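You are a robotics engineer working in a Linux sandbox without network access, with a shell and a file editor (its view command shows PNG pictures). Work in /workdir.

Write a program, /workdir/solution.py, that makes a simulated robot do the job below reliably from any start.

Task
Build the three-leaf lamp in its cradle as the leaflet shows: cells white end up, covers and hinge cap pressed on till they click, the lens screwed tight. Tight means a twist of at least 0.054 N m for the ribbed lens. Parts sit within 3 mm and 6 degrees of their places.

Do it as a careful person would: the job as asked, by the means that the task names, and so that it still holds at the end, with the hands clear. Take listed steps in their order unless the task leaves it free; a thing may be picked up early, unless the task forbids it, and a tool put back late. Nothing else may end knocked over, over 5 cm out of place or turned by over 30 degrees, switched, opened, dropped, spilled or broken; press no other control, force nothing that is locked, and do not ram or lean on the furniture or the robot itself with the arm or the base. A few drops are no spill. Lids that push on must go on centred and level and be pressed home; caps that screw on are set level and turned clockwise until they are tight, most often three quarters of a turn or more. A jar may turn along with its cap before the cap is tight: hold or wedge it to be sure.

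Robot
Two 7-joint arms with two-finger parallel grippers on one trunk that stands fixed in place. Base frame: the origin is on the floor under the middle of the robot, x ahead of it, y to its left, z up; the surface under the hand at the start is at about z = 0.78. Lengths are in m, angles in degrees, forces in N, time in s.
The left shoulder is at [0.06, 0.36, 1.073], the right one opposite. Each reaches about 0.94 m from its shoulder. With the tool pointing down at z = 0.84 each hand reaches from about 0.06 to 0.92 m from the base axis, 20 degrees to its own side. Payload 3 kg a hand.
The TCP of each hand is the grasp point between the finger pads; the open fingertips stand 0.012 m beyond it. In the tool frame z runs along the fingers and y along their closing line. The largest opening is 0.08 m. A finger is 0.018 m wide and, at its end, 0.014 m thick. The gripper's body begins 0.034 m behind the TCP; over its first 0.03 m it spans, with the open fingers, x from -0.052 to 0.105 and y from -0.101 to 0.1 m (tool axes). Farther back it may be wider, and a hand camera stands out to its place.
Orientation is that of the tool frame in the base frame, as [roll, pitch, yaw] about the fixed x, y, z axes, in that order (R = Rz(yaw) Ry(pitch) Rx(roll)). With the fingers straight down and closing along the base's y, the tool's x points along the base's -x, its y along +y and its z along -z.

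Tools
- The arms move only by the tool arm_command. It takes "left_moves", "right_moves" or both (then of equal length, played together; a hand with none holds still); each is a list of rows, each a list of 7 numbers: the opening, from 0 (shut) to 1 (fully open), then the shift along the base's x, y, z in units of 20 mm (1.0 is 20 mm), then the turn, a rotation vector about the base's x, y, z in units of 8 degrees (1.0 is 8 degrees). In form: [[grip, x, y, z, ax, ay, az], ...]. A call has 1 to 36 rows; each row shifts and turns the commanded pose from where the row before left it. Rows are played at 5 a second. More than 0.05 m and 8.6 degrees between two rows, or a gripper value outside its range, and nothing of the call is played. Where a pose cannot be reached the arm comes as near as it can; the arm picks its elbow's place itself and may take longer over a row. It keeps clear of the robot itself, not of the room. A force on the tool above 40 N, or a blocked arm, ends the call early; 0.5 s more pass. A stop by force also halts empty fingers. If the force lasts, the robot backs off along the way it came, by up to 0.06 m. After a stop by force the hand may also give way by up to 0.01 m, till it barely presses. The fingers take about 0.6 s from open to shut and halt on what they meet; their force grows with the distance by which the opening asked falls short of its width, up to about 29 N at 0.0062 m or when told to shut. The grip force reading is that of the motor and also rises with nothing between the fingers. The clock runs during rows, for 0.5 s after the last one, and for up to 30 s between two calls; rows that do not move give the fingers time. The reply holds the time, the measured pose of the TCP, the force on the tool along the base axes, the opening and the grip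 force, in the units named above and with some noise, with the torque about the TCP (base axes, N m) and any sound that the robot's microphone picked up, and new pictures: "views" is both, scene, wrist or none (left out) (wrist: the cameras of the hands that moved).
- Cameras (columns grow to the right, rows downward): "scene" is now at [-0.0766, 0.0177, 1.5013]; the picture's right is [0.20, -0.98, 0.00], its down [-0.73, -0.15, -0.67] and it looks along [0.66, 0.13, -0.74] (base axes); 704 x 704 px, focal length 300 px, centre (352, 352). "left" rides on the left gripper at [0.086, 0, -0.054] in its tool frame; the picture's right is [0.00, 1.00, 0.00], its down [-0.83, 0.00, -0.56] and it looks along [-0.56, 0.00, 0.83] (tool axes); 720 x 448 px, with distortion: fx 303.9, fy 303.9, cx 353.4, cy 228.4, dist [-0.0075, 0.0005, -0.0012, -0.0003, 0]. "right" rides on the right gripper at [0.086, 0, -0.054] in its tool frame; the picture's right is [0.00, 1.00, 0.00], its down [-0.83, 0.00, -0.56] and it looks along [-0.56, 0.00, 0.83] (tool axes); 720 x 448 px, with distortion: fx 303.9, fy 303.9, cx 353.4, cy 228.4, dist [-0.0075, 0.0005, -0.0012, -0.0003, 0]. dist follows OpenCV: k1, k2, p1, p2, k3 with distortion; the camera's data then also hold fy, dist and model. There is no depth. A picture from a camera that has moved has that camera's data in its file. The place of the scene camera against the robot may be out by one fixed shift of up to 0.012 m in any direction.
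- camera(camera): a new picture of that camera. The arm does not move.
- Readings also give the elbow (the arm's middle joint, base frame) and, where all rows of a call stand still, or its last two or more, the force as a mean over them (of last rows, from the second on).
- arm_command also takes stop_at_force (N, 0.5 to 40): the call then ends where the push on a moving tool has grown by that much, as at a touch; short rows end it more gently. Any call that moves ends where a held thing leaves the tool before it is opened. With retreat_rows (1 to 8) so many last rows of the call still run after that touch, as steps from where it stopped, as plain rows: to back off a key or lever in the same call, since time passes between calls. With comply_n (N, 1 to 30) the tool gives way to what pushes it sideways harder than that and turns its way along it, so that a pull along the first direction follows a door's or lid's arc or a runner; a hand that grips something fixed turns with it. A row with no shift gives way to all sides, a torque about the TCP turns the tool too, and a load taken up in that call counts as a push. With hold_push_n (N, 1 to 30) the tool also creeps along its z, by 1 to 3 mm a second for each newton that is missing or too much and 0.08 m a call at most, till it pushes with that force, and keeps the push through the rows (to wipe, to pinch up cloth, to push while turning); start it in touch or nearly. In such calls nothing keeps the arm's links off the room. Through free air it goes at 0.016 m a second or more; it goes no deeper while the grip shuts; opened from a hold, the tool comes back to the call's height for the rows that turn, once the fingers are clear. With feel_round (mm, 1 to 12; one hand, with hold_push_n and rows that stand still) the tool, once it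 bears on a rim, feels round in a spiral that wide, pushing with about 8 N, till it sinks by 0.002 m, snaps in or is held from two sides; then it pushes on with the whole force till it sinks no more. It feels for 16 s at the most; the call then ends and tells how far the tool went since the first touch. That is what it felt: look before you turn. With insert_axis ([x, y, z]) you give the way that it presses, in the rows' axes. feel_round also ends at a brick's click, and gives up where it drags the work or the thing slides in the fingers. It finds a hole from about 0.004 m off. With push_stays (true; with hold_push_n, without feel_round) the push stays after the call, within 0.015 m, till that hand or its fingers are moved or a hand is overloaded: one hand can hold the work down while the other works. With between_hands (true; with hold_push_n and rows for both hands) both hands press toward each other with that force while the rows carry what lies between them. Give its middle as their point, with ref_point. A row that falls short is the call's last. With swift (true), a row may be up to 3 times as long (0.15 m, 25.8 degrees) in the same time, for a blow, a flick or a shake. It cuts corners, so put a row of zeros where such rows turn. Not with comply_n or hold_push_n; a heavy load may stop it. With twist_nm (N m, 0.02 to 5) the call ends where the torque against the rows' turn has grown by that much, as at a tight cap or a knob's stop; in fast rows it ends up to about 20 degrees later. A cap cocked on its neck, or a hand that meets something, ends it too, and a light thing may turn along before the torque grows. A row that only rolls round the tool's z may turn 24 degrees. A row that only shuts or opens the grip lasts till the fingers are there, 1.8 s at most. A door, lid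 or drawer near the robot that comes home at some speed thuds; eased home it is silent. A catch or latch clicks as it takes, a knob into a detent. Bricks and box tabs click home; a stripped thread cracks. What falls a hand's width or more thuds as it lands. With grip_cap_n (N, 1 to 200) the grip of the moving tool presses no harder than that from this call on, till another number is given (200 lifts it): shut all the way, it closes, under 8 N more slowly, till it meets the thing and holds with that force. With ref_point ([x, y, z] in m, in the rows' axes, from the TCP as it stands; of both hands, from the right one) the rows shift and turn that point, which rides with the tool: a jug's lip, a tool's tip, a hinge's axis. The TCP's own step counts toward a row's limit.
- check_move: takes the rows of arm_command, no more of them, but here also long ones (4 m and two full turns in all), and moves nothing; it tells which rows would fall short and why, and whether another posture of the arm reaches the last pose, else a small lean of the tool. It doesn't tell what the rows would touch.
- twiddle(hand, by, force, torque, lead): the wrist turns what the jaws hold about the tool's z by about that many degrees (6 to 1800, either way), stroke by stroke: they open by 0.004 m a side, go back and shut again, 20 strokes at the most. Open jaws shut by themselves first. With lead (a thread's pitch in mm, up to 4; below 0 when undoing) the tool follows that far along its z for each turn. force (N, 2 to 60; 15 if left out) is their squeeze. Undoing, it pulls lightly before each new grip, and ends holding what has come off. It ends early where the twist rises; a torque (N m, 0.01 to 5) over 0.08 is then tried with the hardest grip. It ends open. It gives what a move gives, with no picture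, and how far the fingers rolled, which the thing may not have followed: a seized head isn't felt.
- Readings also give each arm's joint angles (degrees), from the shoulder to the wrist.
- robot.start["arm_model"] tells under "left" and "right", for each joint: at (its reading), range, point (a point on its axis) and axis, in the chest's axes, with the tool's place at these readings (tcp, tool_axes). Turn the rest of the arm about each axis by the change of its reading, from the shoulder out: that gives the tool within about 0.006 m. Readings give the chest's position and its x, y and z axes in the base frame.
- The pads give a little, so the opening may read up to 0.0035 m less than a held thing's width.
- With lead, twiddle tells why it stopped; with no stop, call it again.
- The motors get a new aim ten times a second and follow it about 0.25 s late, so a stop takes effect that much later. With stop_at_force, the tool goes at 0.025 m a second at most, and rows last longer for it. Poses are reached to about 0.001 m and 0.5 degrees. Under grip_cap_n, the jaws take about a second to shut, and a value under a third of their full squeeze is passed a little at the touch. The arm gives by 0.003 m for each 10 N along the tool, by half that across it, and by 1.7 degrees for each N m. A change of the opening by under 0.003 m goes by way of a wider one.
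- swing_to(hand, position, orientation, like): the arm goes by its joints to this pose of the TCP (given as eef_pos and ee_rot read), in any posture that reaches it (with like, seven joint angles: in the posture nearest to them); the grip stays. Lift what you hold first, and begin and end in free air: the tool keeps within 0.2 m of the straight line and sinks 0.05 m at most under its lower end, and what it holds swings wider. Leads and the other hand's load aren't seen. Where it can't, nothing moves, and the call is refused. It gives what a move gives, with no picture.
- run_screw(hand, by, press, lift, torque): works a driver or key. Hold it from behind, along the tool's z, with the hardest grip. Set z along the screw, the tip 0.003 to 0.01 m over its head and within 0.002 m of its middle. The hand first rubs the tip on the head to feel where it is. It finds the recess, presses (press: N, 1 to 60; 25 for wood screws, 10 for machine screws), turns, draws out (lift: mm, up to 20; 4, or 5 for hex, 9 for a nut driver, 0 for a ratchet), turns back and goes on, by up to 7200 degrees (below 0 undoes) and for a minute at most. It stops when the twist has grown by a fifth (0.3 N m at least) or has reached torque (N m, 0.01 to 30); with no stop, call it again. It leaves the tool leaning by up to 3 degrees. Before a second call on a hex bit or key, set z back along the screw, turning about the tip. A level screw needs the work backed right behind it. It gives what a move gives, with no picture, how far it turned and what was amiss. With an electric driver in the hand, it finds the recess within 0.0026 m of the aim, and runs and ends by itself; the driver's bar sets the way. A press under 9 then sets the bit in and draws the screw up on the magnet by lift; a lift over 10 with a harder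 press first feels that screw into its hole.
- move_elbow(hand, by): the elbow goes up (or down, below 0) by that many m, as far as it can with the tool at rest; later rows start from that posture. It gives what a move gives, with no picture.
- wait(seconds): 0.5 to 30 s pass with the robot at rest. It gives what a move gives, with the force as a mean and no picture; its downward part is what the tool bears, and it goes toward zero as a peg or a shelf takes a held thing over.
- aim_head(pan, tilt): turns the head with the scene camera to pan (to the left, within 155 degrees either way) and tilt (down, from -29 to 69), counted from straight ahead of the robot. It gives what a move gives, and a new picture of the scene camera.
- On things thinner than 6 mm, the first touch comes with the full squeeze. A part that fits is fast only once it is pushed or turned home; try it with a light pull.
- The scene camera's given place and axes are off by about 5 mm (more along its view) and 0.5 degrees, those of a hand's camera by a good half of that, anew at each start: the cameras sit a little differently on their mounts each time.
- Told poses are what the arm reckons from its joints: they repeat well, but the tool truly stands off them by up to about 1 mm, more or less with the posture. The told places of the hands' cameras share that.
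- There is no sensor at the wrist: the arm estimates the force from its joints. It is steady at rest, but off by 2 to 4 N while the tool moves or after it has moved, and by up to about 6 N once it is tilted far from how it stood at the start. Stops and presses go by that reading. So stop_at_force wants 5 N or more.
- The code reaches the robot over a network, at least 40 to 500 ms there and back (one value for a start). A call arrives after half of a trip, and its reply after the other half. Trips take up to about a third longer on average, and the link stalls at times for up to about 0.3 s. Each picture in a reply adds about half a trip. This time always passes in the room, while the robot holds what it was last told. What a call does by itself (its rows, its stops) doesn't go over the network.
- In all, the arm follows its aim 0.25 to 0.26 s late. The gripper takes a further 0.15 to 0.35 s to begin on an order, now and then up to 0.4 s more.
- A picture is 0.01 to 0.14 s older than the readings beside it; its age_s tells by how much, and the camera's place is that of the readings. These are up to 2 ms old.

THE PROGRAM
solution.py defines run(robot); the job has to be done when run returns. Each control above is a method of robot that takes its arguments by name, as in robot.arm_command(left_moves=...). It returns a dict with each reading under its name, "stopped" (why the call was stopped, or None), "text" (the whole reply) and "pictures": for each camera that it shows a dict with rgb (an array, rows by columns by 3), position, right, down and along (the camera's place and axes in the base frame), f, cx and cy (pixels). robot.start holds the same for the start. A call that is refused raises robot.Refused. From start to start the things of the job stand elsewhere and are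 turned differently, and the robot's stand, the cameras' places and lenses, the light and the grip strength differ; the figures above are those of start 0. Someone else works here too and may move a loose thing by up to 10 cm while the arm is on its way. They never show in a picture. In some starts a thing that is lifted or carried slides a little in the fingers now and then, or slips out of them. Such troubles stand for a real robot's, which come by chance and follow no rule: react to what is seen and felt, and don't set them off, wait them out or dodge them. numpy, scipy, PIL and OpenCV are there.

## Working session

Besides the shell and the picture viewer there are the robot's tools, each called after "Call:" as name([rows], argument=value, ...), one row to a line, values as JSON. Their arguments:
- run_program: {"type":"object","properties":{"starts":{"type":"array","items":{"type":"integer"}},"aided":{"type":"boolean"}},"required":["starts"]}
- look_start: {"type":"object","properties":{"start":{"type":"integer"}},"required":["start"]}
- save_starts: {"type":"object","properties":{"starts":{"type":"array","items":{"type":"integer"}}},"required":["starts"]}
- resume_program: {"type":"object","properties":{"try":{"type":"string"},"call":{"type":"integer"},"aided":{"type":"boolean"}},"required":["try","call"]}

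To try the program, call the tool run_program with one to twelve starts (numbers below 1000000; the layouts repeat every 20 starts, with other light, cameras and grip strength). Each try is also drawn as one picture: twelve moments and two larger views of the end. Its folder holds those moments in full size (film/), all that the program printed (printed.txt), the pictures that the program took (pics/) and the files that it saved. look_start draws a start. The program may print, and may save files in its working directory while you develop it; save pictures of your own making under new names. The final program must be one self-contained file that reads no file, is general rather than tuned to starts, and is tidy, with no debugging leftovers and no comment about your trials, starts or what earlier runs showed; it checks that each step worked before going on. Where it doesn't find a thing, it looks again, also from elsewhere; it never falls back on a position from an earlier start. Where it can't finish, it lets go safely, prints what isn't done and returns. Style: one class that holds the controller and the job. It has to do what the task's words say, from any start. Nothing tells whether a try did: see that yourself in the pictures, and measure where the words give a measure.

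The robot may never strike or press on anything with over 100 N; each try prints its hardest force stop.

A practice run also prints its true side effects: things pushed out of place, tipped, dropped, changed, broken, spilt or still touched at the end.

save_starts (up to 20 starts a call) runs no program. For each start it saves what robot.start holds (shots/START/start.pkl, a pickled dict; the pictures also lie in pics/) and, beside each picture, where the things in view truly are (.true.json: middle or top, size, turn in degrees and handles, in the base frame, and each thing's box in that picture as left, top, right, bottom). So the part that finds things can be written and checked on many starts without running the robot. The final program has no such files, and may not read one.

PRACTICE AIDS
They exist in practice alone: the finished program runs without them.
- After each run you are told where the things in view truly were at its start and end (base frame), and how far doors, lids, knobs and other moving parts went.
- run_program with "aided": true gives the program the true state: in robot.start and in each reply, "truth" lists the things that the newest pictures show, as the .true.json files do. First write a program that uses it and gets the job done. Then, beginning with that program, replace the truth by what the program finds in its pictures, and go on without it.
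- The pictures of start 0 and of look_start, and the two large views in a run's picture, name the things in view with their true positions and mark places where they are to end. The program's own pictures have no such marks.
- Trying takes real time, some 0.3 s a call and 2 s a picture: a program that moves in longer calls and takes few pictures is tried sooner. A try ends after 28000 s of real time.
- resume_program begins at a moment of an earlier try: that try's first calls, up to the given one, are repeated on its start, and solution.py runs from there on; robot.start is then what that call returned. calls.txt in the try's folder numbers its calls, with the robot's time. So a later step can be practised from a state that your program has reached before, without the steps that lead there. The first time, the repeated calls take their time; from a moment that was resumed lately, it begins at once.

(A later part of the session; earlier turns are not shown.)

```bash
cd /workdir; cat src/a_geom.py src/b_models.py
```

```text
"""Builds the three-leaf lamp in its cradle with two arms and their hand cameras.

Lengths are in mm and angles in degrees. A pose is a 4 x 4 matrix in the base frame.
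Every part is modelled as a few convex solids; the same models serve to find the parts in
pictures, to measure how they sit in the fingers, and to keep the hands clear of things.
"""
from collections import Counter
from contextlib import suppress
from functools import lru_cache, partial
from itertools import islice, product
from types import SimpleNamespace as Record

import cv2
import numpy as np
from numpy.linalg import inv, norm
from scipy.spatial import ConvexHull
from scipy.spatial.transform import Rotation


# ---------------------------------------------------------------- poses

def shift(x=0.0, y=0.0, z=0.0):
    pose = np.eye(4)
    pose[:3, 3] = x, y, z
    return pose


def spin(vector):
    """The turn about the origin by a rotation vector."""
    pose = np.eye(4)
    pose[:3, :3] = cv2.Rodrigues(np.radians(np.asarray(vector, float)))[0]
    return pose


def turn(axis, angle):
    return spin([angle * (axis == name) for name in "xyz"])


def rotvec(pose):
    return Rotation.from_matrix(pose[:3, :3]).as_rotvec(degrees=True)


def carry(pose, points):
    return np.asarray(points) @ pose[:3, :3].T + pose[:3, 3]


def placed(pose, point):
    """The orientation of pose, at point."""
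    return shift(*(np.asarray(point) - pose[:3, 3])) @ pose


def angle_between(a, b):
    return np.degrees(np.arctan2(norm(np.cross(a, b)), np.dot(a, b)))


def unit(vectors):
    return vectors / np.maximum(norm(vectors, axis=-1, keepdims=True), 1e-9)


def heading(vector):
    return np.degrees(np.arctan2(vector[1], vector[0]))


def wrap(angle, period=360.0):
    return (angle + period / 2) % period - period / 2


def facing(direction):
    """The shortest turn that takes z to the direction."""
    return spin(unit(np.cross(UP, direction) + (1e-8, 0, 0)) * angle_between(UP, direction))


UP = np.array([0.0, 0.0, 1.0])
DOWN = turn("y", 180)


# ---------------------------------------------------------------- solids

COLOURS = ["any", "orange", "purple", "white", "dark", "tan", "bright"]


def solid(points, colour=None, hides=True):
    """A convex solid. Without a colour its edges are not looked for in pictures."""
    return Record(points=np.asarray(points, float), colour=colour, hides=hides)


def box(xs, ys, zs, colour=None):
    return solid([(x, y, z) for x in xs for y in ys for z in zs], colour)


def ring(radius, z, sides=36):
    angles = np.linspace(0, 2 * np.pi, sides, endpoint=False)
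    radius *= 2 / (1 + np.cos(np.pi / sides))
    return np.c_[radius * np.cos(angles), radius * np.sin(angles), np.full(sides, z)]


def lathe(profile, colour=None, sides=36, hides=True):
    return solid(np.vstack([ring(radius, z, sides) for radius, z in profile]), colour, hides)


def outline(length, width, corner, z):
    """A rectangle with round corners."""
    arc = [(np.cos(a), np.sin(a)) for a in np.linspace(0, np.pi / 2, 4)]
    quarter = np.array([(length / 2 + corner * (c - 1), width / 2 + corner * (s - 1), z) for c, s in arc])
    half = np.vstack([quarter, quarter[::-1] * (-1, 1, 1)])
    return np.vstack([half, half * (-1, -1, 1)])


def slab(length, width, corner, profile, colour, hides=True):
    layers = [outline(length - 2 * inset, width - 2 * inset, corner - inset, z) for inset, z in profile]
    return solid(np.vstack(layers), colour, hides)


def moved(pose, solids):
    return [solid(carry(pose, s.points), s.colour, s.hides) for s in solids]


def threefold(solids):
    return [s for angle in (0, 120, 240) for s in moved(turn("z", angle), solids)]


def loop(points, normal=UP):
    """A closed line that shows on a face, as edges."""
    return [(a, b, normal, normal) for a, b in zip(points, np.roll(points, -1, axis=0))]


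def hull_edges(hull):
    for face, neighbours in enumerate(hull.neighbors):
        for corner, other in enumerate(neighbours):
            first, second = hull.equations[[face, other], :3]
            if other > face and first @ second < 0.99999:
                a, b = hull.points[np.delete(hull.simplices[face], corner)]
                yield a, b, first, second


def edge_points(edges, colour):
    """Rows of point, step along the edge, the normals of its two faces, and colour."""
    rows = [np.empty((0, 13))]
    for a, b, first, second in edges:
        count = max(1, round(norm(b - a) / 1.2))
        points = a + np.outer((np.arange(count) + 0.5) / count, b - a)
        rows.append(np.c_[points, np.tile(np.r_[(b - a) / count, first, second, COLOURS.index(colour)], (count, 1))])
    return np.vstack(rows)


def flush(rows, hull):
    """Which edge points show no edge, because the hull carries one of their faces on."""
    def inside(one, two):
        points = rows[:, :3] + 0.3 * (one * rows[:, 6:9] + two * rows[:, 9:12])
        return (points @ hull.equations[:, :3].T + hull.equations[:, 3]).max(1) < 0

    return (inside(1, -1) | inside(-1, 1)) & ~inside(1, 1)


def skin(hull, spacing):
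    """Points spread over the faces of a hull."""
    points = []
    for corners in hull.points[hull.simplices]:
        apex = np.argmax(norm(np.roll(corners, 1, 0) - np.roll(corners, -1, 0), axis=1))
        a, b, c = np.roll(corners, -apex, 0)
        u, v = np.meshgrid(*(np.linspace(0, 1, int(norm(p - a) / spacing) + 2) for p in (b, c)))
        points.append(a + np.c_[u[u + v < 1.001], v[u + v < 1.001]] @ np.array([b - a, c - a]))
    points = np.vstack(points)
    return points[np.unique((points / (0.6 * spacing)).round(), axis=0, return_index=True)[1]]


def shape(solids, marks=(), mark_colour="any", spacing=3.0):
    """Solids and marks, with their planes, points along their edges and points on their skin."""
    hulls = [ConvexHull(s.points) for s in solids]
    rows = [edge_points(marks, mark_colour)]
    for s, hull in zip(solids, hulls):
        if s.colour:
            own = edge_points(hull_edges(hull), s.colour)
            for other, other_hull in zip(solids, hulls):
                if other is not s and other.colour == s.colour:
                    own = own[~flush(own, other_hull)]
            rows.append(own)
    rows = np.vstack(rows)
    bend = (rows[:, 6:9] * rows[:, 9:12]).sum(1)
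    planes = [np.unique(hull.equations.round(4), axis=0) for s, hull in zip(solids, hulls) if s.hides]
    corners = np.vstack([s.points for s in solids])
    middle = (corners.min(0) + corners.max(0)) / 2 * (0, 0, 1)
    return Record(
        solids=solids, corners=corners, low=corners.min(0), high=corners.max(0), middle=middle,
        radius=norm(corners - middle, axis=1).max(),
        planes=np.vstack(planes).astype(np.float32), starts=np.cumsum([0] + [len(p) for p in planes[:-1]]),
        points=rows[:, :3], steps=rows[:, 3:6], first=rows[:, 6:9], second=rows[:, 9:12], colours=rows[:, 12],
        sharp=(bend < 0.6) | (bend > 0.99999), main=np.bincount(rows[:, 12].astype(int), minlength=1).argmax(),
        skin=np.vstack([skin(hull, spacing) for hull in hulls]) if spacing else corners)


def thing(kind, form, pose):
    return Record(kind=kind, form=form, pose=pose, merit=0.7, flat=False, refusals=0)


def centre(item):
    return carry(item.pose, item.form.middle)


def distances(form, points):
    """How far points (in the frame of the form) lie outside it; negative inside."""
    heights = points.astype(np.float32) @ form.planes[:, :3].T + form.planes[:, 3]
    return np.maximum.reduceat(heights, form.starts, axis=1).min(1)


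def hidden(points, eye, item, margin):
    """Which points the item, grown by margin, hides from the eye."""
    back = inv(item.pose)
    points, eye, form = carry(back, points), carry(back, eye), item.form
    rays, to_middle = points - eye, form.middle - eye
    along = np.clip(rays @ to_middle / (rays * rays).sum(1), 0, 1)
    result = norm(along[:, None] * rays - to_middle, axis=1) < form.radius + 1
    if result.any():
        near = points[result].astype(np.float32) @ form.planes[:, :3].T + form.planes[:, 3] - margin
        far = (form.planes[:, :3] @ eye + form.planes[:, 3] - margin).astype(np.float32)
        cross = near / np.where(near == far, 1, near - far)
        enter = np.where(near > 0, np.where(far > 0, 2, cross), 0)
        leave = np.where(far > 0, np.where(near > 0, -1, cross), 1)
        result[result] = (np.maximum.reduceat(enter, form.starts, axis=1)
                          < np.minimum.reduceat(leave, form.starts, axis=1)).any(1)
    return result


def overlap(item, other):
    """The share of the item that lies within the other's bounds."""
    points = carry(inv(other.pose) @ item.pose, 0.7 * item.form.skin + 0.3 * item.form.middle)
    return ((points > other.form.low) & (points < other.form.high)).all(1).mean()


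def clearance(points, things, enough):
    """How far the points stay from the things, up to enough; negative where they reach in."""
    least = enough
    for item in things:
        local = carry(inv(item.pose), points)
        local = local[((local > item.form.low - enough) & (local < item.form.high + enough)).all(1)]
        if len(local):
            least = min(least, float(distances(item.form, local).min()))
    return least


# ---------------------------------------------------------------- models

def hub_form():
    fork = []
    for ys in ((4.6, 7.5), (-7.5, -4.6)):
        foot = [(x, y, z) for y in ys for x, z in ((26, 58.6), (37.7, 58.6), (41.5, 62.4), (41.5, 65.6), (26, 65.6))]
        fork += [solid(foot, "orange"), box((26, 32.2), ys, (65.6, 72.4), "orange"), box((36, 41.5), ys, (65.6, 72.4), "orange")]
    body = [(15.2, 27), (25.7, 34.8), (28, 39.4), (28, 71.8)]
    holes = [edge for angle in (60, 180, 300) for edge in loop(carry(turn("z", angle) @ shift(x=14.5), ring(7.4, 71.8, 20)))]
    return shape([lathe([(4.5, 0), (12.9, 7.5), (12.9, 27)], "any", 24), lathe(body),
                  lathe(body + [(24.2, 75)], "orange", hides=False), *threefold(fork)], holes + loop(ring(22.9, 75)))


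def cell_form():
    return shape([lathe([(5.8, 0), (7, 1.2), (7, 42.6)], "purple", 24), lathe([(7, 42.6), (7, 47.2)], "white", 24),
                  lathe([(7, 47.2), (7, 48), (6.6, 48.4)], "purple", 24)], loop(ring(4.6, 48.4, 20)), spacing=2)


def leaf_form():
    walls = [box((-41, 41), (17.5 * s, 19.5 * s), (1, 12.5)) for s in (-1, 1)]
    walls += [box((39.5 * s, 41.5 * s), (-18, 18), (1, 12.5)) for s in (-1, 1)]
    pin = moved(shift(50.8, 0, 7.5) @ turn("x", 90), [lathe([(1.5, 3.8 * s), (1.5, 9.1 * s)], "white", 12) for s in (-1, 1)])
    body = slab(84, 40, 4.5, [(2.7, 0), (0.8, 0.8), (0, 2.7), (0, 12.3), (0.7, 13)], "dark", hides=False)
    return shape([body, box((-40, 40), (-18, 18), (0.5, 3)), box((41.9, 54.6), (-3.8, 3.8), (4.3, 11.4), "dark"), *walls, *pin],
                 loop(outline(77.4, 33.4, 2, 12.8)))


def strip_form():
    return shape([box((-37, 37), (-15, 15), (0, 1.6), "white"), box((-4, 4), (-6, 6), (1.6, 5.2), "dark")])


def cover_form():
    return shape([slab(84, 40, 3.2, [(1.7, 4), (0.5, 4.5), (0, 5.7), (0, 10.5), (0.75, 12.25), (2.5, 13)], "white"),
                  box((-38, 38), (-16, 16), (0, 4), "white")])


def cap_form():
    return shape([lathe([(41, 0), (41, 2)], "orange", 48), lathe([(26.9, 2), (26.9, 18), (26, 19)], "orange"),
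                  lathe([(22.1, 19), (22.1, 25.6)], "orange"), lathe([(19.6, 25.6), (19.6, 26.3)], "white")],
                 loop(ring(24.5, 0), -UP))


def lens_form():
    return shape([lathe([(25.5, 0), (25.5, 16.3), (23.8, 19.6), (19, 23.3), (11, 25.4), (3, 26)], "white")],
                 loop(ring(22.5, 0), -UP))


def cradle_form():
    arm = [box((22, 124), (-19.9, 19.9), (7.7, 8), "white"), box((62.3, 120), (-12.9, 12.9), (8, 69.2), "tan"),
           box((108.3, 120), (-24.3, 24.3), (62, 69.2), "tan"),
           *(box((108.3, 120), (21.3 * s, 24.3 * s), (69.2, 75.2), "tan") for s in (-1, 1))]
    pins = [s for y in (-11, 11) for s in moved(shift(36.2, y), [lathe([(2.4, 8), (2.4, 71)], "any", 10)])]
    return shape([lathe([(34, 7.7), (34, 8)], "white"), lathe([(21.9, 8), (21.9, 34)], "tan"), *pins, *threefold(arm)],
                 loop(ring(13.4, 34)))


def finger_solids(opening):
    tip = list(product((-9, 9), (0, 14.5), (-6, 12)))
    link = [(x, y, z) for x in (-10, 10) for y, z in ((8, -6), (14.5, -6), (27, -22), (27, -34), (11, -34), (11, -22))]
    return [solid(np.add(points, (0, opening / 2, 0)) * (1, side, 1)) for points in (tip, link) for side in (-1, 1)]


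@lru_cache(maxsize=None)
def finger_form(opening):
    return shape(finger_solids(opening), spacing=3.5)


def body_form():
    """The gripper's body with its cameras and the wrist, in the tool frame."""
    def prism(section, half_width):
        return solid([(x, y, z) for x, z in section for y in (-half_width, half_width)])

    return shape([prism([(x * side, z) for x, z in ((17, -34), (22, -48), (22, -105)) for side in (-1, 1)], 101),
                  box((-31, 31), (-45, 45), (-105, -70)), box((-52, -20), (-17, 17), (-85, -46)),
                  prism([(97, -50), (77, -63), (111, -70), (91, -84)], 17), prism([(85, -66), (91, -76), (20, -88), (28, -104)], 6),
                  lathe([(46, -250), (46, -105)], sides=10), box((-30, 30), (-95, 95), (-150, -105))], spacing=8)


def pad_form(opening):
    """The borders of the black finger pads as the hand's camera sees them."""
    lines = [((9, 9.3, -5), (9, 9.3, 7.5), (1, 1, 0)), ((7, 8.75, -6), (-8, 8.75, -6), (0, 1, -1.5)),
             ((9, 0, 8.55), (9, 8, 8.55), (1, 0, 0.9)), ((-9.3, 1, -6), (-9.3, 7.5, -6), (-0.4, 0, -1))]
    marks = [((np.add(a, (0, opening / 2, 0))) * side, np.add(b, (0, opening / 2, 0)) * side, *[unit(out * side)] * 2)
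             for a, b, out in lines for side in np.array([(1, 1, 1), (1, -1, 1)])]
    return shape([box((-1, 1), (-1, 1), (-1, 1))], marks, "dark")


def holders_form():
    rings = [s for x, y, radius, top in ((82, 208, 19.8, 24), (-48, 155, 11.4, 16), (-48, 200, 11.4, 16), (-48, 245, 11.4, 16))
             for s in moved(shift(x, y), [lathe([(radius, 0), (radius, top)], "tan", 20)])]
    risers = [box((x - 10, x + 10), (y - 5, y + 5), (0, 9.5), "tan") for x in (-54, 24, 102) for y in (-229, -181)]
    return shape(rings + risers, spacing=None)


def leaflet_form():
    face = [(x, y, z) for y in (-210, 210) for x, z in ((0, 0), (0, 4), (167, 265), (171, 263), (6, 0))]
    return shape([solid(face, "white"), box((3, 190), (-210, 210), (0, 2), "white")], spacing=None)


def surroundings_form():
    """The press, its button and the trays of other work, all to be kept clear of."""
    return shape([box((255, 560), (-570, -380), (-8, 500)), box((256, 336), (-382, -301), (-8, 59)),
                  box((277, 315), (-360, -322), (59, 80)), box((233, 258), (-362, -330), (-8, 30)),
                  box((262, 340), (-310, -255), (-8, 65)),
                  box((-100, 240), (-900, -575), (-8, 30)), box((-100, 240), (765, 1000), (-8, 90)),
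                  box((320, 700), (330, 1000), (-8, 65))], spacing=None)


FORMS = {
    "hub": hub_form(), "cell": cell_form(), "leaf": leaf_form(), "strip": strip_form(), "cover": cover_form(),
    "cap": cap_form(), "lens": lens_form(), "cradle": cradle_form(), "holders": holders_form(),
    "body": body_form(), "pads": pad_form(80), "leaflet": leaflet_form(), "surroundings": surroundings_form(),
    "board": shape([box((-96, 144), (-380, 380), (-8, 0), "tan"), box((-96, 144), (-380, 380), (-60, 0))], spacing=None),
    "bench": shape([box((-135, 700), (-1000, 1000), (-80, -8))], spacing=None),
    "rails": shape([box(xs, (-1000, 1000), (-9, -8), "white") for xs in ((-150, -131), (223, 245))], spacing=None)}
```

```bash
cd /workdir; cat src/e_plan.py
```

```text
# ---------------------------------------------------------------- planning

SIDE = {"left": 1, "right": -1}
OTHER = {"left": "right", "right": "left"}
ROUND = range(0, 360, 15)
NO_WAY = Record(cost=np.inf)


def fitting(turns, entry, beyond, slack, force, drops=(0,), lean=55, tip=(0, 0, 0), aim=0.8):
    """How a part goes into its seat.

    turns: those about its axis that leave it the same. entry: how deep it goes in. beyond: how much deeper the hand aims.
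    slack: how far short it may stop. force: the most that it may take. drops: the heights from which it may be let go.
    lean: the most that the tool may lean. tip and aim: its point that goes in first, and how truly that must be aimed.
    """
    return Record(**locals())


FITTING = {
    "hub": fitting((0, 120, 240), entry=26, beyond=1, slack=4, force=8, drops=(0, 6, 12, 16)),
    "cell": fitting(ROUND, entry=36, beyond=0, slack=5, force=7, drops=(10, 14, 18, 22), lean=33),
    "leaf": fitting((0,), entry=7, beyond=2, slack=2.5, force=6, tip=(51, 0, 5), aim=0.45),
    "strip": fitting((0, 180), entry=10, beyond=3, slack=2, force=6, drops=(0, 9.6, *range(12, 21, 2))),
    "cover": fitting((0, 180), entry=4, beyond=4, slack=2.5, force=8),
    "cap": fitting(ROUND, entry=14, beyond=4, slack=3.5, force=8, drops=(0, 2.5, 5)),
    "lens": fitting(ROUND, entry=4, beyond=3, slack=2, force=6)}
SNAPS = ("cover", "cap")
LENS_PITCH, LENS_TRAVEL, LENS_TORQUE = 2.0, 4.0, 0.08

# The hub and the leaves have some play in the cradle: how much, about which point, and what rides on them.
PLAY = {"hub": Record(spread=(0.3, 0.3, 0.15, 1.2, 1.2, 1.5), pivot=(0, 0, 13), riders=("cap", "lens")),
        "leaf": Record(spread=(0.7, 0.6, 0.2, 0.4, 0.3, 0.8), pivot=(0, 0, 0), riders=("strip", "cover"))}


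def spaced(low, high, step):
    return range(low, high + 1, step)


def grips(width, yaws, pitches, points, axes=np.eye(4), twists=((0, 0, 0),), wall=0):
    """Tool poses in a part's frame that shut on that width. points are x, z, how far the TCP stays back, and a cost.

    With a twist (turns about x and z, and a step aside) the tool comes askew, and the shutting fingers bring the part in line.
    With wall, the grip is on a hollow part's wall, so far from its axis.
    Grips of one family differ only in their twist or, on a round part, in their yaw.
    """
    found = []
    for pitch, flip, (x, z, back, cost) in product(pitches, (0, 180), points):
        family, tool = object(), turn("y", pitch) @ turn("z", flip) @ DOWN @ shift(z=-back)
        for about_x, about_z, aside in twists:
            twist = turn("x", about_x) @ turn("z", about_z) @ shift(y=aside)
            skew, roll = np.arcsin(abs((inv(tool) @ twist @ tool)[1, [0, 2]]))
            span = (width + 18 * np.sin(skew)) / np.cos(skew) + 2 * abs(aside)
            for yaw in yaws:
                at = axes @ turn("z", yaw) @ shift(x, wall, z)
                found.append(Record(
                    pose=at @ tool, take=at @ twist @ tool, width=width, span=span, wall=wall,
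                    family=(family, 0 if yaws is ROUND else yaw), plain=not (about_x or about_z or aside),
                    cost=cost + min(abs(pitch), 90) / 40 + 5 * skew + 14 * roll + abs(aside) / 8))
    return found


def plate_grips(z, blind_cost):
    """Across a leaf or a cover: from above or below, also askew, and by its two faces.

    blind_cost is added where the camera is not on the side of the hinge.
    """
    def places(reach, step, *backs):
        return [(x, z, back, abs(x) / 25 + cost) for x in spaced(-reach, reach, step) for back, cost in backs]

    found = grips(40, [0], [*spaced(-50, 50, 10), -90, 90, *spaced(140, 220, 20)], places(35, 7, (8, 0), (11, 0.8), (13.5, 1.8)))
    found += grips(40, [0], (-20, 0, 20, 180), places(21, 14, (9, 1), (11.5, 1.8)),
                   twists=list(product((-12, -6, 0, 6, 12), (-40, -28, -15, 0, 15, 28, 40), [0])))
    found += grips(13, [0], (0, 180), [(x, y, 4, 2) for x in (-20, 20) for y in (-13, 13)], shift(z=6.5) @ turn("x", 90))
    for grip in found:
        grip.cost += blind_cost * (grip.pose[0, 0] < 0)
    return found


def strip_points(reach, *backs):
    return [(x, 0.8, back, abs(x) / 25 + cost) for x in spaced(-reach, reach, 12) for back, cost in backs]


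def corner_grips(pitch):
    """Across a cell that leans on something, with just the corners of the pads."""
    sine, cosine = np.sin(np.radians(pitch)), np.cos(np.radians(pitch))
    points = [(0, z, 12 + (9 * cosine - 3.8) / sine, 3) for z in (17, 22, 27, 32)]
    return grips(14, (-9, 0, 9), [pitch], points, twists=[(0, 0, aside) for aside in (-14, -7, 0, 7, 14)])


GRIPS = {
    "hub": grips(56, (0, 120, 240), spaced(-40, 40, 10), [(4.5, 56, 0, 0), (4.5, 58, 5, 0.4), (4.5, 68, 0, 0.8)])
    + grips(25.8, spaced(0, 330, 30), spaced(60, 180, 15), [(0, 16, 2, 1)]),
    "cell": grips(14, ROUND, spaced(0, 180, 10), [(0, 41, 3, 0), (0, 41, 6, 0.5), (0, 39, 9, 1), (0, 30, 9, 1.3),
                                                  (0, 20, 8, 1.5), (0, 10, 5, 1.2), (0, 10, 8, 1.5)])
    + grips(14, ROUND, [180], [(0, 5, 9, 2)]) + [grip for pitch in spaced(44, 70, 2) for grip in corner_grips(pitch)],
    "leaf": plate_grips(6.5, 1.5),
    "cover": plate_grips(9, 0),
    "strip": grips(30, [0], (-20, 0, 20), strip_points(24, (4, 0), (7, 2))) + grips(8, [90], [0], [(0, 3.8, 10, 5.5)])
    + grips(12, [0], [0], [(0, 3.8, 10, 6)]) + grips(30, [0], spaced(160, 200, 10), strip_points(24, (7, 1), (9, 1.5)))
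    + grips(74, [90], spaced(150, 210, 10), strip_points(0, (7, 1.5), (9, 2))),
    "cap": grips(53.8, ROUND, (0, 10), [(0, 10, 10, 0), (0, 10, 14, 1.5)]) + grips(53.8, ROUND, (75, 90), [(0, 13.5, 9, 2)])
    + grips(18.2, ROUND, (165, 180, 195), [(0, 1, 4, 2), (0, 1, 7, 3)], wall=31.9),
    "lens": grips(51, ROUND, (0, 10, 20, 30, 70, 90, 110, 160, 180), [(0, 9, 7.5, 0), (0, 9, 12, 0.8)])}


def misfit(item, seat):
    """How far any point of the part lies aside of where it belongs, and how far any stands proud."""
    offset = inv(seat) @ item.pose
    if FITTING[item.kind].turns is ROUND:
        offset = offset @ turn("z", -heading(offset[:3, 0]))
    moves = carry(offset, item.form.corners) - item.form.corners
    return norm(moves[:, :2], axis=1).max(), moves[:, 2].max()


def yaw_of(pose):
    """How far a tool pose is turned about itself, taking it as a lean from pointing down and such a turn."""
    return np.degrees(np.arctan2(-pose[1, 0] - pose[0, 1], pose[1, 1] - pose[0, 0]))


def easy_yaw(hand, pose):
    """The yaw at which the last joint is in the middle of its range."""
    return heading(pose[:2, 3] - (60, 360 * SIDE[hand])) - 45 * SIDE[hand]


def strain(hand, pose):
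    """A cost for a tool pose: infinite where the arm won't reach it."""
    wrist = pose[:3, 3] - 207 * pose[:3, 2] - (60, 360 * SIDE[hand], 1073)
    along = wrist @ pose[:3, 2]
    stretch = np.hypot(along, np.sqrt(wrist @ wrist - along ** 2) - 88)
    twist = abs(wrap(yaw_of(pose) - easy_yaw(hand, pose)))
    lean = np.degrees(np.arccos(min(max(-pose[2, 2], -1), 1)))
    if not 200 < stretch < 714 or twist > 152 or lean > 100:
        return np.inf
    return lean / 40 + (twist / 150) ** 2 * 0.6 + max(stretch - 670, 0) / 40


def between(hand, start, yaw, goal, count=None):
    """Poses from start (whose yaw, not wrapped, is given) to goal, a row apart, and the last one's yaw."""
    lean, goal_lean = (rotvec(facing(-pose[:3, 2])) for pose in (start, goal))
    middle = yaw if abs(wrap(yaw_of(goal) - yaw)) < 10 else easy_yaw(hand, goal)
    goal_yaw = middle + wrap(yaw_of(goal) - middle)
    way = goal[:3, 3] - start[:3, 3]
    count = count or int(max(norm(way) / 40, (norm(goal_lean - lean) + abs(goal_yaw - yaw)) / 8.2)) + 1
    return [shift(*(start[:3, 3] + share * way)) @ spin(lean + share * (goal_lean - lean))
            @ turn("z", yaw + share * (goal_yaw - yaw)) @ DOWN for share in np.arange(1, count + 1) / count], goal_yaw


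def hand_things(pose, opening):
    return [thing("fingers", finger_form(round(opening)), pose), thing("body", FORMS["body"], pose)]


def hand_room(pose, opening, things, enough=6.0):
    """How far the hand stays from the things; its body is given a wider berth than its fingers."""
    things = [item for item in things if item.form.radius + 300 > norm(centre(item) - pose[:3, 3])]
    room = clearance(carry(pose, finger_form(round(opening)).skin), things, enough)
    return room if room < 0 else min(room, clearance(carry(pose, FORMS["body"].skin), things, enough + 3) - 3)


def least_room(poses, things):
    """The least room that the hand has at these poses and openings, as a cost."""
    least = np.inf
    for pose, opening in poses:
        least = min(least, hand_room(pose, opening, things))
        if least <= 1:
            return np.inf
    return 1.5 / least - 0.25


def clears_part(kind, grip):
    """Whether the open hand can come to that grip without touching the part itself."""
    return grip.wall or hand_room(grip.take, grip.span + 6, [thing(kind, FORMS[kind], np.eye(4))]) > -0.3


def approach(pose, grip, things):
    """The cost of the room that the hand has as it comes to the grip at that pose, and its best opening."""
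    options = [(np.inf, 0)]
    for gap, cost in ((7, 0), (3.5, 0.6)):
        opening = min(grip.span + 2 * gap, 80)
        if cost < min(options)[0]:
            way = [(pose, opening), (pose, grip.span), (pose @ shift(z=-18), opening), (pose @ shift(z=-40), opening)]
            options.append((cost + least_room(way, things), opening))
    return min(options)


def cheapest(options, extra):
    """The options, cheapest first, once each has been given its extra cost; works out no more of those than it must."""
    done = []
    for option in sorted((option for option in options if option.cost < np.inf), key=lambda option: option.cost):
        while done and done[0].cost <= option.cost:
            yield done.pop(0)
        option.cost += extra(option)
        if option.cost < np.inf:
            done = sorted(done + [option], key=lambda other: other.cost)
    yield from done


def by_family(function):
    """Remembers what a function of a hand and a grip gave for each family of grips."""
    memory = {}

    def remembered(hand, grip):
        if (hand, grip.family) not in memory:
            memory[hand, grip.family] = function(hand, grip)
        return memory[hand, grip.family]

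    return remembered


def placements(places, things, hand, grip):
    """The ways to bring a part, so held, to one of the places and let go of it there, the best first."""
    options = [Record(place=place, pose=place.pose @ grip.pose, cost=place.cost) for place in places]
    for option in options:
        option.cost += strain(hand, option.pose) if option.pose[2, 2] < -np.cos(np.radians(option.place.lean)) else np.inf
    return cheapest(options, lambda option: least_room([(option.pose @ shift(z=-back), grip.width + 7) for back in (0, 25)], things))


def best_placement(places, things, hand, grip):
    return next(placements(places, things, hand, grip), NO_WAY)


def seat_places(kind, seat):
    rules = FITTING[kind]
    return [Record(pose=shift(z=drop) @ seat @ turn("z", angle), turn=turn("z", angle), drop=drop, lean=rules.lean,
                   cost=2 * drop / rules.entry) for angle in rules.turns for drop in rules.drops]


def on_bench(board, point, margin=0):
    x, y, _ = carry(inv(board), point)
    return margin - 132 < x < 320 - margin and margin - 570 < y < 700 - margin


def elbow_room(point, things):
    """How far the things stay from a part at this point and from a hand over it."""
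    return min(clearance((point + 10 * UP)[None], standing(things), 99) + 50, clearance((point + 50 * UP)[None], things[:1], 150))


def free_spots(kind, board, things):
    """Points on the board or the bench with room for a part, each with a cost: the best few on either side."""
    found = []
    for side in (1, -1):
        spots = [carry(board, (x, y * side, -8 * (y > 400))) for y in (*spaced(130, 330, 40), 450, 500) for x in spaced(-45, 90, 45)]
        spots = [(spot, elbow_room(spot, things)) for spot in spots]
        spots = [(spot, (150 - room) / 50 + norm(spot - board[:3, 3]) / 500) for spot, room in spots
                 if clearance((spot + 5 * UP)[None], standing(things), 99) > FORMS[kind].radius + 8]
        found += sorted(spots, key=lambda entry: entry[1])[:4]
    return found


def upright_places(kind, board, things):
    """Where a part can be put by, the right way up."""
    spots = [(carry(board, (82, 208, 1)), 0)] if kind == "hub" else free_spots(kind, board, things)
    return [Record(pose=shift(*spot) @ turn("z", yaw), lean=73, cost=cost) for spot, cost in spots for yaw in range(0, 360, 30)]


def loose_places(item, grip, spots):
    """Where a part can be put by as it hangs in that grip from a hand that points down."""
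    hanging = DOWN @ inv(grip.pose)
    lowest = min(carry(hanging, item.form.corners)[:, 2].min(), -14)
    return [Record(pose=shift(*(spot - lowest * UP)) @ turn("z", yaw) @ hanging, lean=5, cost=6 + cost)
            for spot, cost in spots for yaw in (-90, 0, 90)]


def drags(part, hands, board, things):
    """The ways to drag the part into the open with the shut fingertips on top of it, the best first."""
    skin, middle, obstacles = carry(part.pose, part.form.skin), centre(part), standing(things)
    top = (*middle[:2], skin[norm(skin[:, :2] - middle[:2], axis=1) < 22, 2].max() + 12)
    least = min(clearance(skin + 1.5 * UP, things, 1), 0) - 0.5
    steps = [carry(turn("z", angle), (length, 0, 0)) for angle in range(0, 360, 30) for length in (40, 70, 100)]
    steps = [step for step in steps if on_bench(board, middle + step, 18)
             and all(clearance(skin + 1.5 * UP + share * step, things, 1) > least for share in (0.15, 0.4, 0.7, 1))]
    options = [Record(hand=hand, pose=shift(*top) @ turn("z", yaw) @ turn("y", lean) @ DOWN, step=step,
                      cost=cost + norm(step) / 100 - elbow_room(middle + step, things) / 20)
               for hand, cost in hands.items() for step in steps for yaw in range(0, 360, 30) for lean in (0, -20, 20)]
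    for option in options:
        option.cost += strain(option.hand, option.pose) + strain(option.hand, shift(*option.step) @ option.pose)
    return cheapest(options, lambda option: least_room(
        [(shift(*(share * option.step)) @ option.pose, 0) for share in (0, 0.3, 0.6, 1)], obstacles))


def handovers(kind, onward, things, giver, first):
    """The ways for the other hand to take over a part that the giver holds by the first grip, the best first."""
    taker, giving = OTHER[giver], hand_things(first.pose, first.width + 7)

    def extra(option):
        second = option.grip
        cost = onward(taker, second).cost
        if cost == np.inf or min(hand_room(second.pose @ shift(z=-back), second.width + 14, giving) for back in (0, 30)) < 4:
            return np.inf
        tools = {giver: first.pose, taker: second.pose}
        level = turn("x", -90) @ inv(facing(tools["right"][:3, 2] - tools["left"][:3, 2]))
        meetings = [Record(pose=shift(400, 0, z) @ turn("z", yaw) @ turn("y", roll) @ level, cost=(z - 970) / 200)
                    for z in (970, 1050) for yaw in (-20, 0, 20) for roll in range(0, 360, 30)]
        for meeting in meetings:
            meeting.cost += sum(strain(hand, meeting.pose @ tool) for hand, tool in tools.items()) / 2
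        meeting = next(cheapest(meetings, lambda one: least_room([(one.pose @ tool, 80) for tool in tools.values()], things)), NO_WAY)
        if meeting is not NO_WAY:
            option.pose, option.taking = meeting.pose @ first.pose, meeting.pose @ second.pose
        return cost + meeting.cost if clears_part(kind, second) else np.inf

    seconds = [Record(grip=grip, cost=grip.cost) for grip in GRIPS[kind]
               if grip.plain and grip.pose[2, 2] < -0.6 and grip.pose[:3, 2] @ first.pose[:3, 2] < 0.4]
    return cheapest(sorted(seconds, key=lambda option: option.cost)[:60], extra)


def picks(part, hands, things, routes):
    """The ways to pick the part up: for each route in turn the best few.

    A route is a name and a function of the hand and the grip that gives the best way on from there.
    """
    def extra(onward, plan):
        pick = plan.pick
        if pick.room is None:
            pick.room, pick.opening = approach(pick.pose, pick.grip, things)
        if pick.room == np.inf or not clears_part(part.kind, pick.grip):
            return np.inf
        plan.onward = onward(pick.hand, pick.grip)
        return pick.room + plan.onward.cost

    if FITTING[part.kind].turns is ROUND:
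        part.pose = part.pose @ turn("z", heading(part.pose[2, :2]))
    options = [Record(hand=hand, grip=grip, pose=part.pose @ grip.take, cost=grip.cost + cost, room=None)
               for hand, cost in hands.items() for grip in GRIPS[part.kind] if part.pose[2, :3] @ grip.take[:3, 2] < -0.4]
    for pick in options:
        pick.cost += strain(pick.hand, pick.pose)
    for route, onward in routes:
        plans = [Record(pick=pick, route=route, cost=pick.cost) for pick in options]
        yield from islice(cheapest(plans, partial(extra, onward)), 15)
```

```bash
cd /workdir; sed -n 1,360p src/f_job.py
```

```text
# ---------------------------------------------------------------- the job

class Setback(Exception):
    """Something did not work out; the job looks again and tries anew."""


class LampBuilder:
    """Drives the two arms and keeps track of where everything is."""

    def __init__(self, robot):
        self.robot, self.reply = robot, robot.start
        self.bias = {hand: np.zeros(3) for hand in SIDE}
        self.aim = {hand: self.tool(hand) for hand in SIDE}
        self.opening = dict.fromkeys(SIDE, 80.0)
        self.gain = dict.fromkeys(SIDE, np.ones(3))
        self.mount = dict.fromkeys(SIDE, shift(86, 0, -54) @ turn("z", 90) @ turn("x", -34.23))
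        self.held = {}
        self.cradle = None
        self.station, self.loose, self.built, self.play = [], [], {}, {}
        self.last_seen = {}
        self.placing = None
        self.snaps, self.surveyed, self.tight = 0, False, False

    def call(self, control, **arguments):
        """Works a control of the robot, and keeps count of the snap fits that are heard to take or to pop open."""
        reply = getattr(self.robot, control)(**arguments)
        heard = str(reply.get("heard"))
        self.snaps += heard.count("snap") - heard.count("pop")
        return reply

    # ------------------------------------------------------------ moving

    def tool(self, hand):
        pose = shift(*(1000 * np.array(self.reply[hand + "_eef_pos"]) + self.bias[hand]))
        pose[:3, :3] = Rotation.from_euler("xyz", self.reply[hand + "_ee_rot"], degrees=True).as_matrix()
        return pose

    def width(self, hand):
        return 1000 * self.reply[hand + "_width"]

    def world(self, *without):
        return [item for item in [*self.station, *self.built.values(), *self.loose] if all(item is not one for one in without)]

    def in_hand(self, hand, tool):
        return [thing(item.kind, item.form, tool @ item.pose) for holder, item in self.held.items() if holder == hand]

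    def path(self, hand, corners, count=None):
        """The poses of the rows that lead from the present aim through the corners, with a halt at each."""
        joints, poses = self.reply[hand + "_joint angles"], [self.aim[hand]]
        yaw = SIDE[hand] * (joints[6] - joints[0] - joints[2])
        yaw += wrap(yaw_of(poses[0]) - yaw)
        for corner in corners:
            steps, yaw = between(hand, poses[-1], yaw, corner, count)
            poses += steps + steps[-1:] * (not count)
        return poses

    def rows(self, hand, poses):
        return [[self.opening[hand] / 80, *((b[:3, 3] - a[:3, 3]) / 20).tolist(), *(rotvec(b @ inv(a)) / 8).tolist()]
                for a, b in zip(poses, poses[1:])]

    def reaches(self, hand, corners):
        rows = self.rows(hand, self.path(hand, corners, 36 // len(corners)))
        return "fall short" not in self.call("check_move", **{hand + "_moves": rows})["text"]

    def move(self, hand, *corners, force=None, again=True, **options):
        """Moves in straight lines; with a force, only till it touches. Tells whether it got there."""
        rows = self.rows(hand, self.path(hand, corners))
        if force:
            options["stop_at_force"] = force
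        for first in range(0, len(rows), 36):
            self.reply = self.call("arm_command", **{hand + "_moves": rows[first:first + 36]}, **options)
            if self.reply["stopped"]:
                break
        goal, tool, stopped = corners[-1], self.tool(hand), self.reply["stopped"]
        if stopped:
            way = unit(goal[:3, 3] - self.aim[hand][:3, 3])
            goal = shift(*(way * (way @ (tool[:3, 3] - goal[:3, 3])))) @ goal
        miss = inv(goal) @ tool
        astray = norm(rotvec(miss)) > 2.5 or norm(miss[:3, 3]) > 3
        if not astray:
            self.aim[hand] = goal @ shift(*(0.25 * miss[:3, 3])) @ spin(0.25 * rotvec(miss))
        else:
            pressing = not stopped and norm(self.reply[hand + "_ft_force"]) > 7
            self.aim[hand] = goal if pressing else tool
        self.check_hold(hand)
        if force or not (stopped or astray):
            return not (stopped or astray)
        if again and not stopped:
            return self.move(hand, goal, again=False)
        raise Setback(f"the {hand} hand did not get where it was sent ({stopped})")

    def ease(self, hand, *corners):
        """Moves slowly where nothing should be met."""
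        if not self.move(hand, *corners, force=9):
            raise Setback(f"the {hand} hand met something on its way")

    def check_hold(self, hand):
        item = self.held.get(hand)
        if item and self.width(hand) < max(item.width - 6, 2):
            self.last_seen[item.kind] = self.tool(hand)[:3, 3]
            del self.held[hand]
            raise Setback(f"the {item.kind} slipped out of the fingers")

    def grip(self, hand, opening):
        self.opening[hand] = min(float(opening), 80.0)
        self.reply = self.call("arm_command", **{hand + "_moves": self.rows(hand, [self.aim[hand]] * 2)})

    def travel(self, hand, goal):
        """Goes up, across and down to the goal, no higher than it takes to pass over everything."""
        start = self.aim[hand]
        things = self.world() + hand_things(self.aim[OTHER[hand]], 80)
        opening = max(self.opening[hand], self.width(hand))

        def free(pose):
            loads = (carry(item.pose, item.form.skin) for item in self.in_hand(hand, pose))
            return min(hand_room(pose, opening, things, 20), *(clearance(load, things, 20) for load in loads), 20) > 17

        for height in max(start[2, 3], goal[2, 3]) + np.arange(0, 260, 20):
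            corners = [placed(pose, (*pose[:2, 3], height)) for pose in (start, goal)]
            if all(free(pose) for pose in self.path(hand, corners) if pose[2, 3] > height - 0.01):
                break
        self.move(hand, *[corner for corner, pose in zip(corners, (start, goal)) if height > pose[2, 3] + 1], goal)

    def park(self, hand):
        goal = shift(400, 520 * SIDE[hand], 1130) @ DOWN
        if norm(self.aim[hand][:3, 3] - goal[:3, 3]) > 20:
            self.travel(hand, goal)

    def hands_for(self, point):
        """The hands that may work at the point, each with a cost."""
        return {hand: norm(point[:2] - (60, 360 * side)) / 300 + 0.3 * (self.aim[hand][2, 3] > 1100)
                for hand, side in SIDE.items() if side * point[1] > -200}

    def nearest_hand(self, point):
        """The hand best placed for the point; the other one makes way."""
        hands = self.hands_for(point)
        hand = min(hands, key=hands.get)
        self.park(OTHER[hand])
        return hand

    # ------------------------------------------------------------ looking

    def view(self, hand, picture, tool):
        view = make_view(picture, tool @ self.mount[hand], self.gain[hand])
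        view.tool, view.picture, view.hand = tool, picture, hand
        view.fingers = hand_things(tool, self.width(hand))[:1] + hand_things(self.tool(OTHER[hand]), self.width(OTHER[hand]))
        return view

    def look(self, hand):
        return self.view(hand, self.call("camera", camera=hand)["pictures"][hand], self.tool(hand))

    def look_from(self, hand, pose):
        """A view from that pose, or from as near to it as the arm gets."""
        self.opening[hand] = 80.0
        with suppress(Setback):
            self.travel(hand, pose)
        return self.look(hand)

    def find_station(self):
        """Finds the board with the cradle, and calibrates both hand cameras on the way."""
        views = []
        for x, y in ((470, 220), (600, 260), (470, 520), (330, 260)):
            views += [self.look_from(hand, shift(x, y * side, 1130) @ DOWN) for hand, side in SIDE.items()]
            board = find_board(views)
            rivals = [fit([thing(kind, FORMS[kind], board @ turn("z", yaw) @ shift(x=-24)) for kind in ("cradle", "board")],
                          views, [], (8, 8, 4, 0.2, 0.2, 1.5)) for yaw in (0, 180)]
            best = max(rivals, key=lambda result: result.support)
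            if best.support > 0.25:
                break
        else:
            raise Setback("the cradle is nowhere to be seen")
        self.set_station(best.items[0].pose)
        survey = []
        for hand in ("right", "left"):
            survey += self.calibrate(hand, [view for view in views if view.hand == hand])
        leaflet = thing("leaflet", FORMS["leaflet"], self.cradle.pose @ shift(172, 20, -8))
        self.station += fit([leaflet], survey, self.station, (12, 40, 0.3, 0.05, 0.05, 2)).items
        self.scan(survey, list(COUNT))
        self.surveyed = True

    def set_station(self, pose):
        pose = shift(*pose[:3, 3]) @ turn("z", heading(pose[:3, 0]))
        self.station = [thing(kind, FORMS[kind], pose) for kind in ("cradle", "board", "holders", "bench", "rails", "surroundings")]
        self.cradle = self.station[0]

    def calibrate(self, hand, earlier):
        """Works out the camera's colour cast and mount from the finger pads and the level cradle.

        Gives two views of that hand's half of the bench.
        """
        side, origin = SIDE[hand], self.cradle.pose
        self.park(OTHER[hand])
        poses = [origin @ shift(-30, side * y, 272) @ DOWN for y in (360, 140)]
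        poses += [shift(*origin[:3, 3]) @ turn("z", -side * yaw) @ shift(-45, 0, 180) @ DOWN for yaw in (0, 60, 120)]
        shots = [self.look_from(hand, pose) for pose in poses]
        self.gain[hand] = board_gain(shots[:2], origin)
        views = [self.view(hand, shot.picture, shot.tool) for shot in shots + earlier]

        def fit_pads(spread):
            own = [Record(**{**vars(view), "eye": self.mount[hand], "fingers": []}) for view in views]
            self.set_mount(hand, views, inv(fit([thing("pads", FORMS["pads"], np.eye(4))], own, [], spread).motion))

        fit_pads((3, 3, 4, 0.02, 0.02, 0.02))
        cradle = fit([self.cradle], views[2:5], [], (5, 5, 3, 0.5, 0.5, 1)).items[0]
        self.set_station(cradle.pose)
        tilts = [rotvec(inv(view.tool) @ inv(fit([self.cradle], [view], [], (2, 2, 2, 0.5, 0.5, 0.5)).motion) @ view.tool)
                 for view in views[2:5]]
        self.set_mount(hand, views, spin(np.median(tilts, axis=0) * (1, 1, 0)))
        fit_pads((0.7, 0.7, 0.7, 0.01, 0.01, 0.5))
        self.set_station(fit([self.cradle], views[2:5], [], (1.5, 1.5, 1.5, 0.01, 0.01, 0.5)).items[0].pose)
        return views[:2]

    def set_mount(self, hand, views, correction):
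        self.mount[hand] = correction @ self.mount[hand]
        for view in views:
            view.eye = view.tool @ self.mount[hand]

    def levels(self, view, pixel):
        """The heights on which a part that shows at this pixel may lie: the bench, the board or the cradle."""
        top, levels = self.cradle.pose[2, 3], []
        point = at_height(view, pixel, top + 10)
        x, y, _ = carry(inv(self.cradle.pose), point)
        if on_bench(self.cradle.pose, point):
            levels.append(top if -110 < x < 160 and abs(y) < 395 else top - 8)
        if self.built and norm(at_height(view, pixel, top + 85)[:2] - self.cradle.pose[:2, 3]) < 135:
            levels.append(top + 78)
        return levels

    def scan(self, views, wanted):
        """Brings the loose parts up to date with the views, and looks for more of the wanted kinds."""
        wanted = set(wanted)
        for item in list(self.loose):
            if all(in_frame(view, project(view, centre(item)), 30) for view in views):
                others = self.world(item)
                signs = [evidence(view, COLOURS[item.form.main], others) for view in views]
                fresh = judged(item, views, signs, others, views[0].eye[:3, 3], item.flat)
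                if item.kind in wanted or fresh.merit < item.merit - 0.2:
                    fresh = best_variant(fresh, views, signs, others, views[0].eye[:3, 3])
                if fresh.merit > 0.55:
                    item.pose, item.merit, item.flat = fresh.pose, fresh.merit, fresh.flat
                elif fresh.shown > 0.5:
                    self.loose = [other for other in self.loose if other is not item]
                    self.last_seen[item.kind] = centre(item)
                    wanted.add(item.kind)
        missing = sorted({kind for kind, index in PARTS if (kind, index) not in self.built})
        for colour in sorted({FORMS[kind].main for kind in wanted}, key=lambda colour: COLOURS[colour] == "white"):
            kinds = [kind for kind in missing if FORMS[kind].main == colour]
            found = find_parts(views, COLOURS[colour], kinds, self.world(), self.levels)
            self.loose += [item for item in found if on_bench(self.cradle.pose, centre(item))]
        kept = []
        for item in sorted(self.loose, key=lambda item: -item.merit):
            rivals = kept + [other for other in self.built.values() if other.kind == item.kind]
            if all(max(overlap(item, other), overlap(other, item)) < 0.15 for other in rivals):
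                kept.append(item)
        self.loose = kept

    def look_around(self, point, kind, yaw=0):
        """Scans the place from two sides, near by, and gives the two views."""
        hand, views = self.nearest_hand(point), []
        for side in (1, -1):
            pose = shift(*point[:2], max(point[2] + 125, 930)) @ turn("z", yaw) @ shift(-35, 45 * side * SIDE[hand]) @ DOWN
            while strain(hand, pose) == np.inf or hand_room(pose, 80, self.world(), 25) < 20:
                pose = shift(*(15 * unit((300, 200 * SIDE[hand], 1100) - pose[:3, 3]))) @ pose
            views.append(self.look_from(hand, pose))
        self.scan(views, [kind])
        return views

    def locate(self, kind, seat):
        """A loose part of that kind, just seen from near by, with the views that show it."""
        spots = [carry(self.cradle.pose, (x, y, 0)) for x in (-40, 160) for y in (-440, -220, 0, 220, 440)]
        spots.sort(key=lambda spot: norm(spot - self.last_seen.get(kind, seat[:3, 3])))
        spots = [(spot, yaw) for yaw in (0, -60) for spot in spots]
        if kind in self.last_seen:
            spots.insert(0, (self.last_seen[kind] * (1, 1, 0), 0))
        for _ in range(30):
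            parts = [item for item in self.loose if item.kind == kind]
            if parts:
                part = max(parts, key=lambda item: item.merit - 0.3 * item.refusals + (norm(item.pose[:3, 3] - seat[:3, 3]) < 50))
                point = centre(part)
                views = self.look_around(point, kind)
                near = [item for item in self.loose if item.kind == kind and norm(centre(item) - point) < 30 and item.merit > 0.55]
                if near:
                    return max(near, key=lambda item: item.merit), views
                self.loose = [item for item in self.loose if item is not part]
            elif spots:
                spot, yaw = spots.pop(0)
                self.look_around(spot, kind, yaw)
        raise Setback(f"no {kind} is to be found")

    def follow_cradle(self, view, others):
        """Notes where the cradle stands if the view plainly shows that it has been nudged."""
        result = fit([self.cradle], [view], others, (4, 4, 0.5, 0.005, 0.005, 3))
        nudge = inv(self.cradle.pose) @ result.items[0].pose
        if result.length > 700 and result.support > 0.45 and (norm(nudge[:2, 3]) > 2 or norm(rotvec(nudge)) > 0.5):
            self.cradle.pose = self.cradle.pose @ shift(*nudge[:2, 3]) @ turn("z", heading(nudge[:, 0]))
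            self.arrange()

    def register(self, hand, others=()):
        """Takes a view, corrects the hand's place by where the cradle shows in it, and follows the lamp's play."""
        view = self.look(hand)
        others = [*others, *self.in_hand(hand, view.tool)]
        self.follow_cradle(view, self.world(self.cradle) + others)
        result = fit([self.cradle], [view], self.world(self.cradle) + others, (0.5, 0.5, 0.5, 0.005, 0.005, 0.005))
        if result.support > 0.3:
            correction = view.tool[:3, 3] - carry(result.motion, view.tool[:3, 3])
            self.bias[hand] = self.bias[hand] + correction
            self.aim[hand], view.eye, view.tool = (shift(*correction) @ pose for pose in (self.aim[hand], view.eye, view.tool))
        for (kind, index), base in self.built.items():
            if kind in PLAY:
                play, self.play[kind, index] = self.play.get((kind, index), np.eye(4)), np.eye(4)
                self.arrange()
                group = [base] + [self.built[rider, index] for rider in PLAY[kind].riders if (rider, index) in self.built]
                result = fit(group, [view], self.world(*group) + others, PLAY[kind].spread, base.pose, carry(base.pose, PLAY[kind].pivot))
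                fresh = inv(base.pose) @ result.items[0].pose
                plain = result.shown > 0.45 or (result.length > 220 and norm(rotvec(inv(play) @ fresh)) > 1.3)
                self.play[kind, index] = fresh if plain and result.support > 0.35 else play
        self.arrange()
        return view

    def arrange(self):
        for key, item in self.built.items():
            item.pose = self.seat(*key) @ self.play.get(key, np.eye(4))

    def measure_held(self, hand, view):
        """Updates how the part sits in the fingers, and gives its pose."""
        item = self.in_hand(hand, view.tool)[0]
        result = best_fit([fit([item], [view], self.world(), spread, view.tool, view.tool[:3, 3])
                           for spread in ((1.2, 0.6, 1.2, 3, 2.4, 2), (4, 0.6, 4, 6, 8, 3), (10, 0.6, 10, 3, 20, 2))])
        if result.support < 0.25:
            raise Setback(f"the {item.kind} does not show in the fingers as it should")
        self.held[hand].pose = inv(view.tool) @ result.items[0].pose
        return result.items[0].pose

    # ------------------------------------------------------------ handling parts

    def seat(self, kind, index):
        """Where the part belongs, going by how the parts before it truly sit."""
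        cradle, arm = self.cradle.pose, turn("z", 120 * index)
        if kind == "hub":
            return cradle @ shift(z=8.6)
        hub = self.built["hub", 0].pose
        if kind == "cell":
            return hub @ arm @ turn("z", 60) @ shift(14.5, 0, 36)
        if kind == "leaf":
            pin, fence = carry(inv(cradle) @ hub @ arm, (34.1, 0, 68.5)), carry(arm, (114, 0, 0))
            return cradle @ shift(*pin[:2], 69.2) @ turn("z", heading(pin - fence)) @ shift(x=-50.8)
        base, z = {"strip": (("leaf", index), 3), "cover": (("leaf", index), 9), "cap": (("hub", 0), 73), "lens": (("cap", 0), 23.5)}[kind]
        return self.built[base].pose @ shift(z=z)

    def seating(self, kind, seat, things):
        """A function that gives the best way for a hand with a grip to seat the part."""
        return by_family(partial(best_placement, seat_places(kind, seat), things))

    def routes(self, part, seat):
        """Straight to the seat, by way of the other hand, by way of a free spot for a new grip, or just out into the open."""
        things, board = self.world(part), self.cradle.pose
        seating = self.seating(part.kind, seat, things)
        upright, spots = upright_places(part.kind, board, self.world()), free_spots(part.kind, board, self.world())
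```

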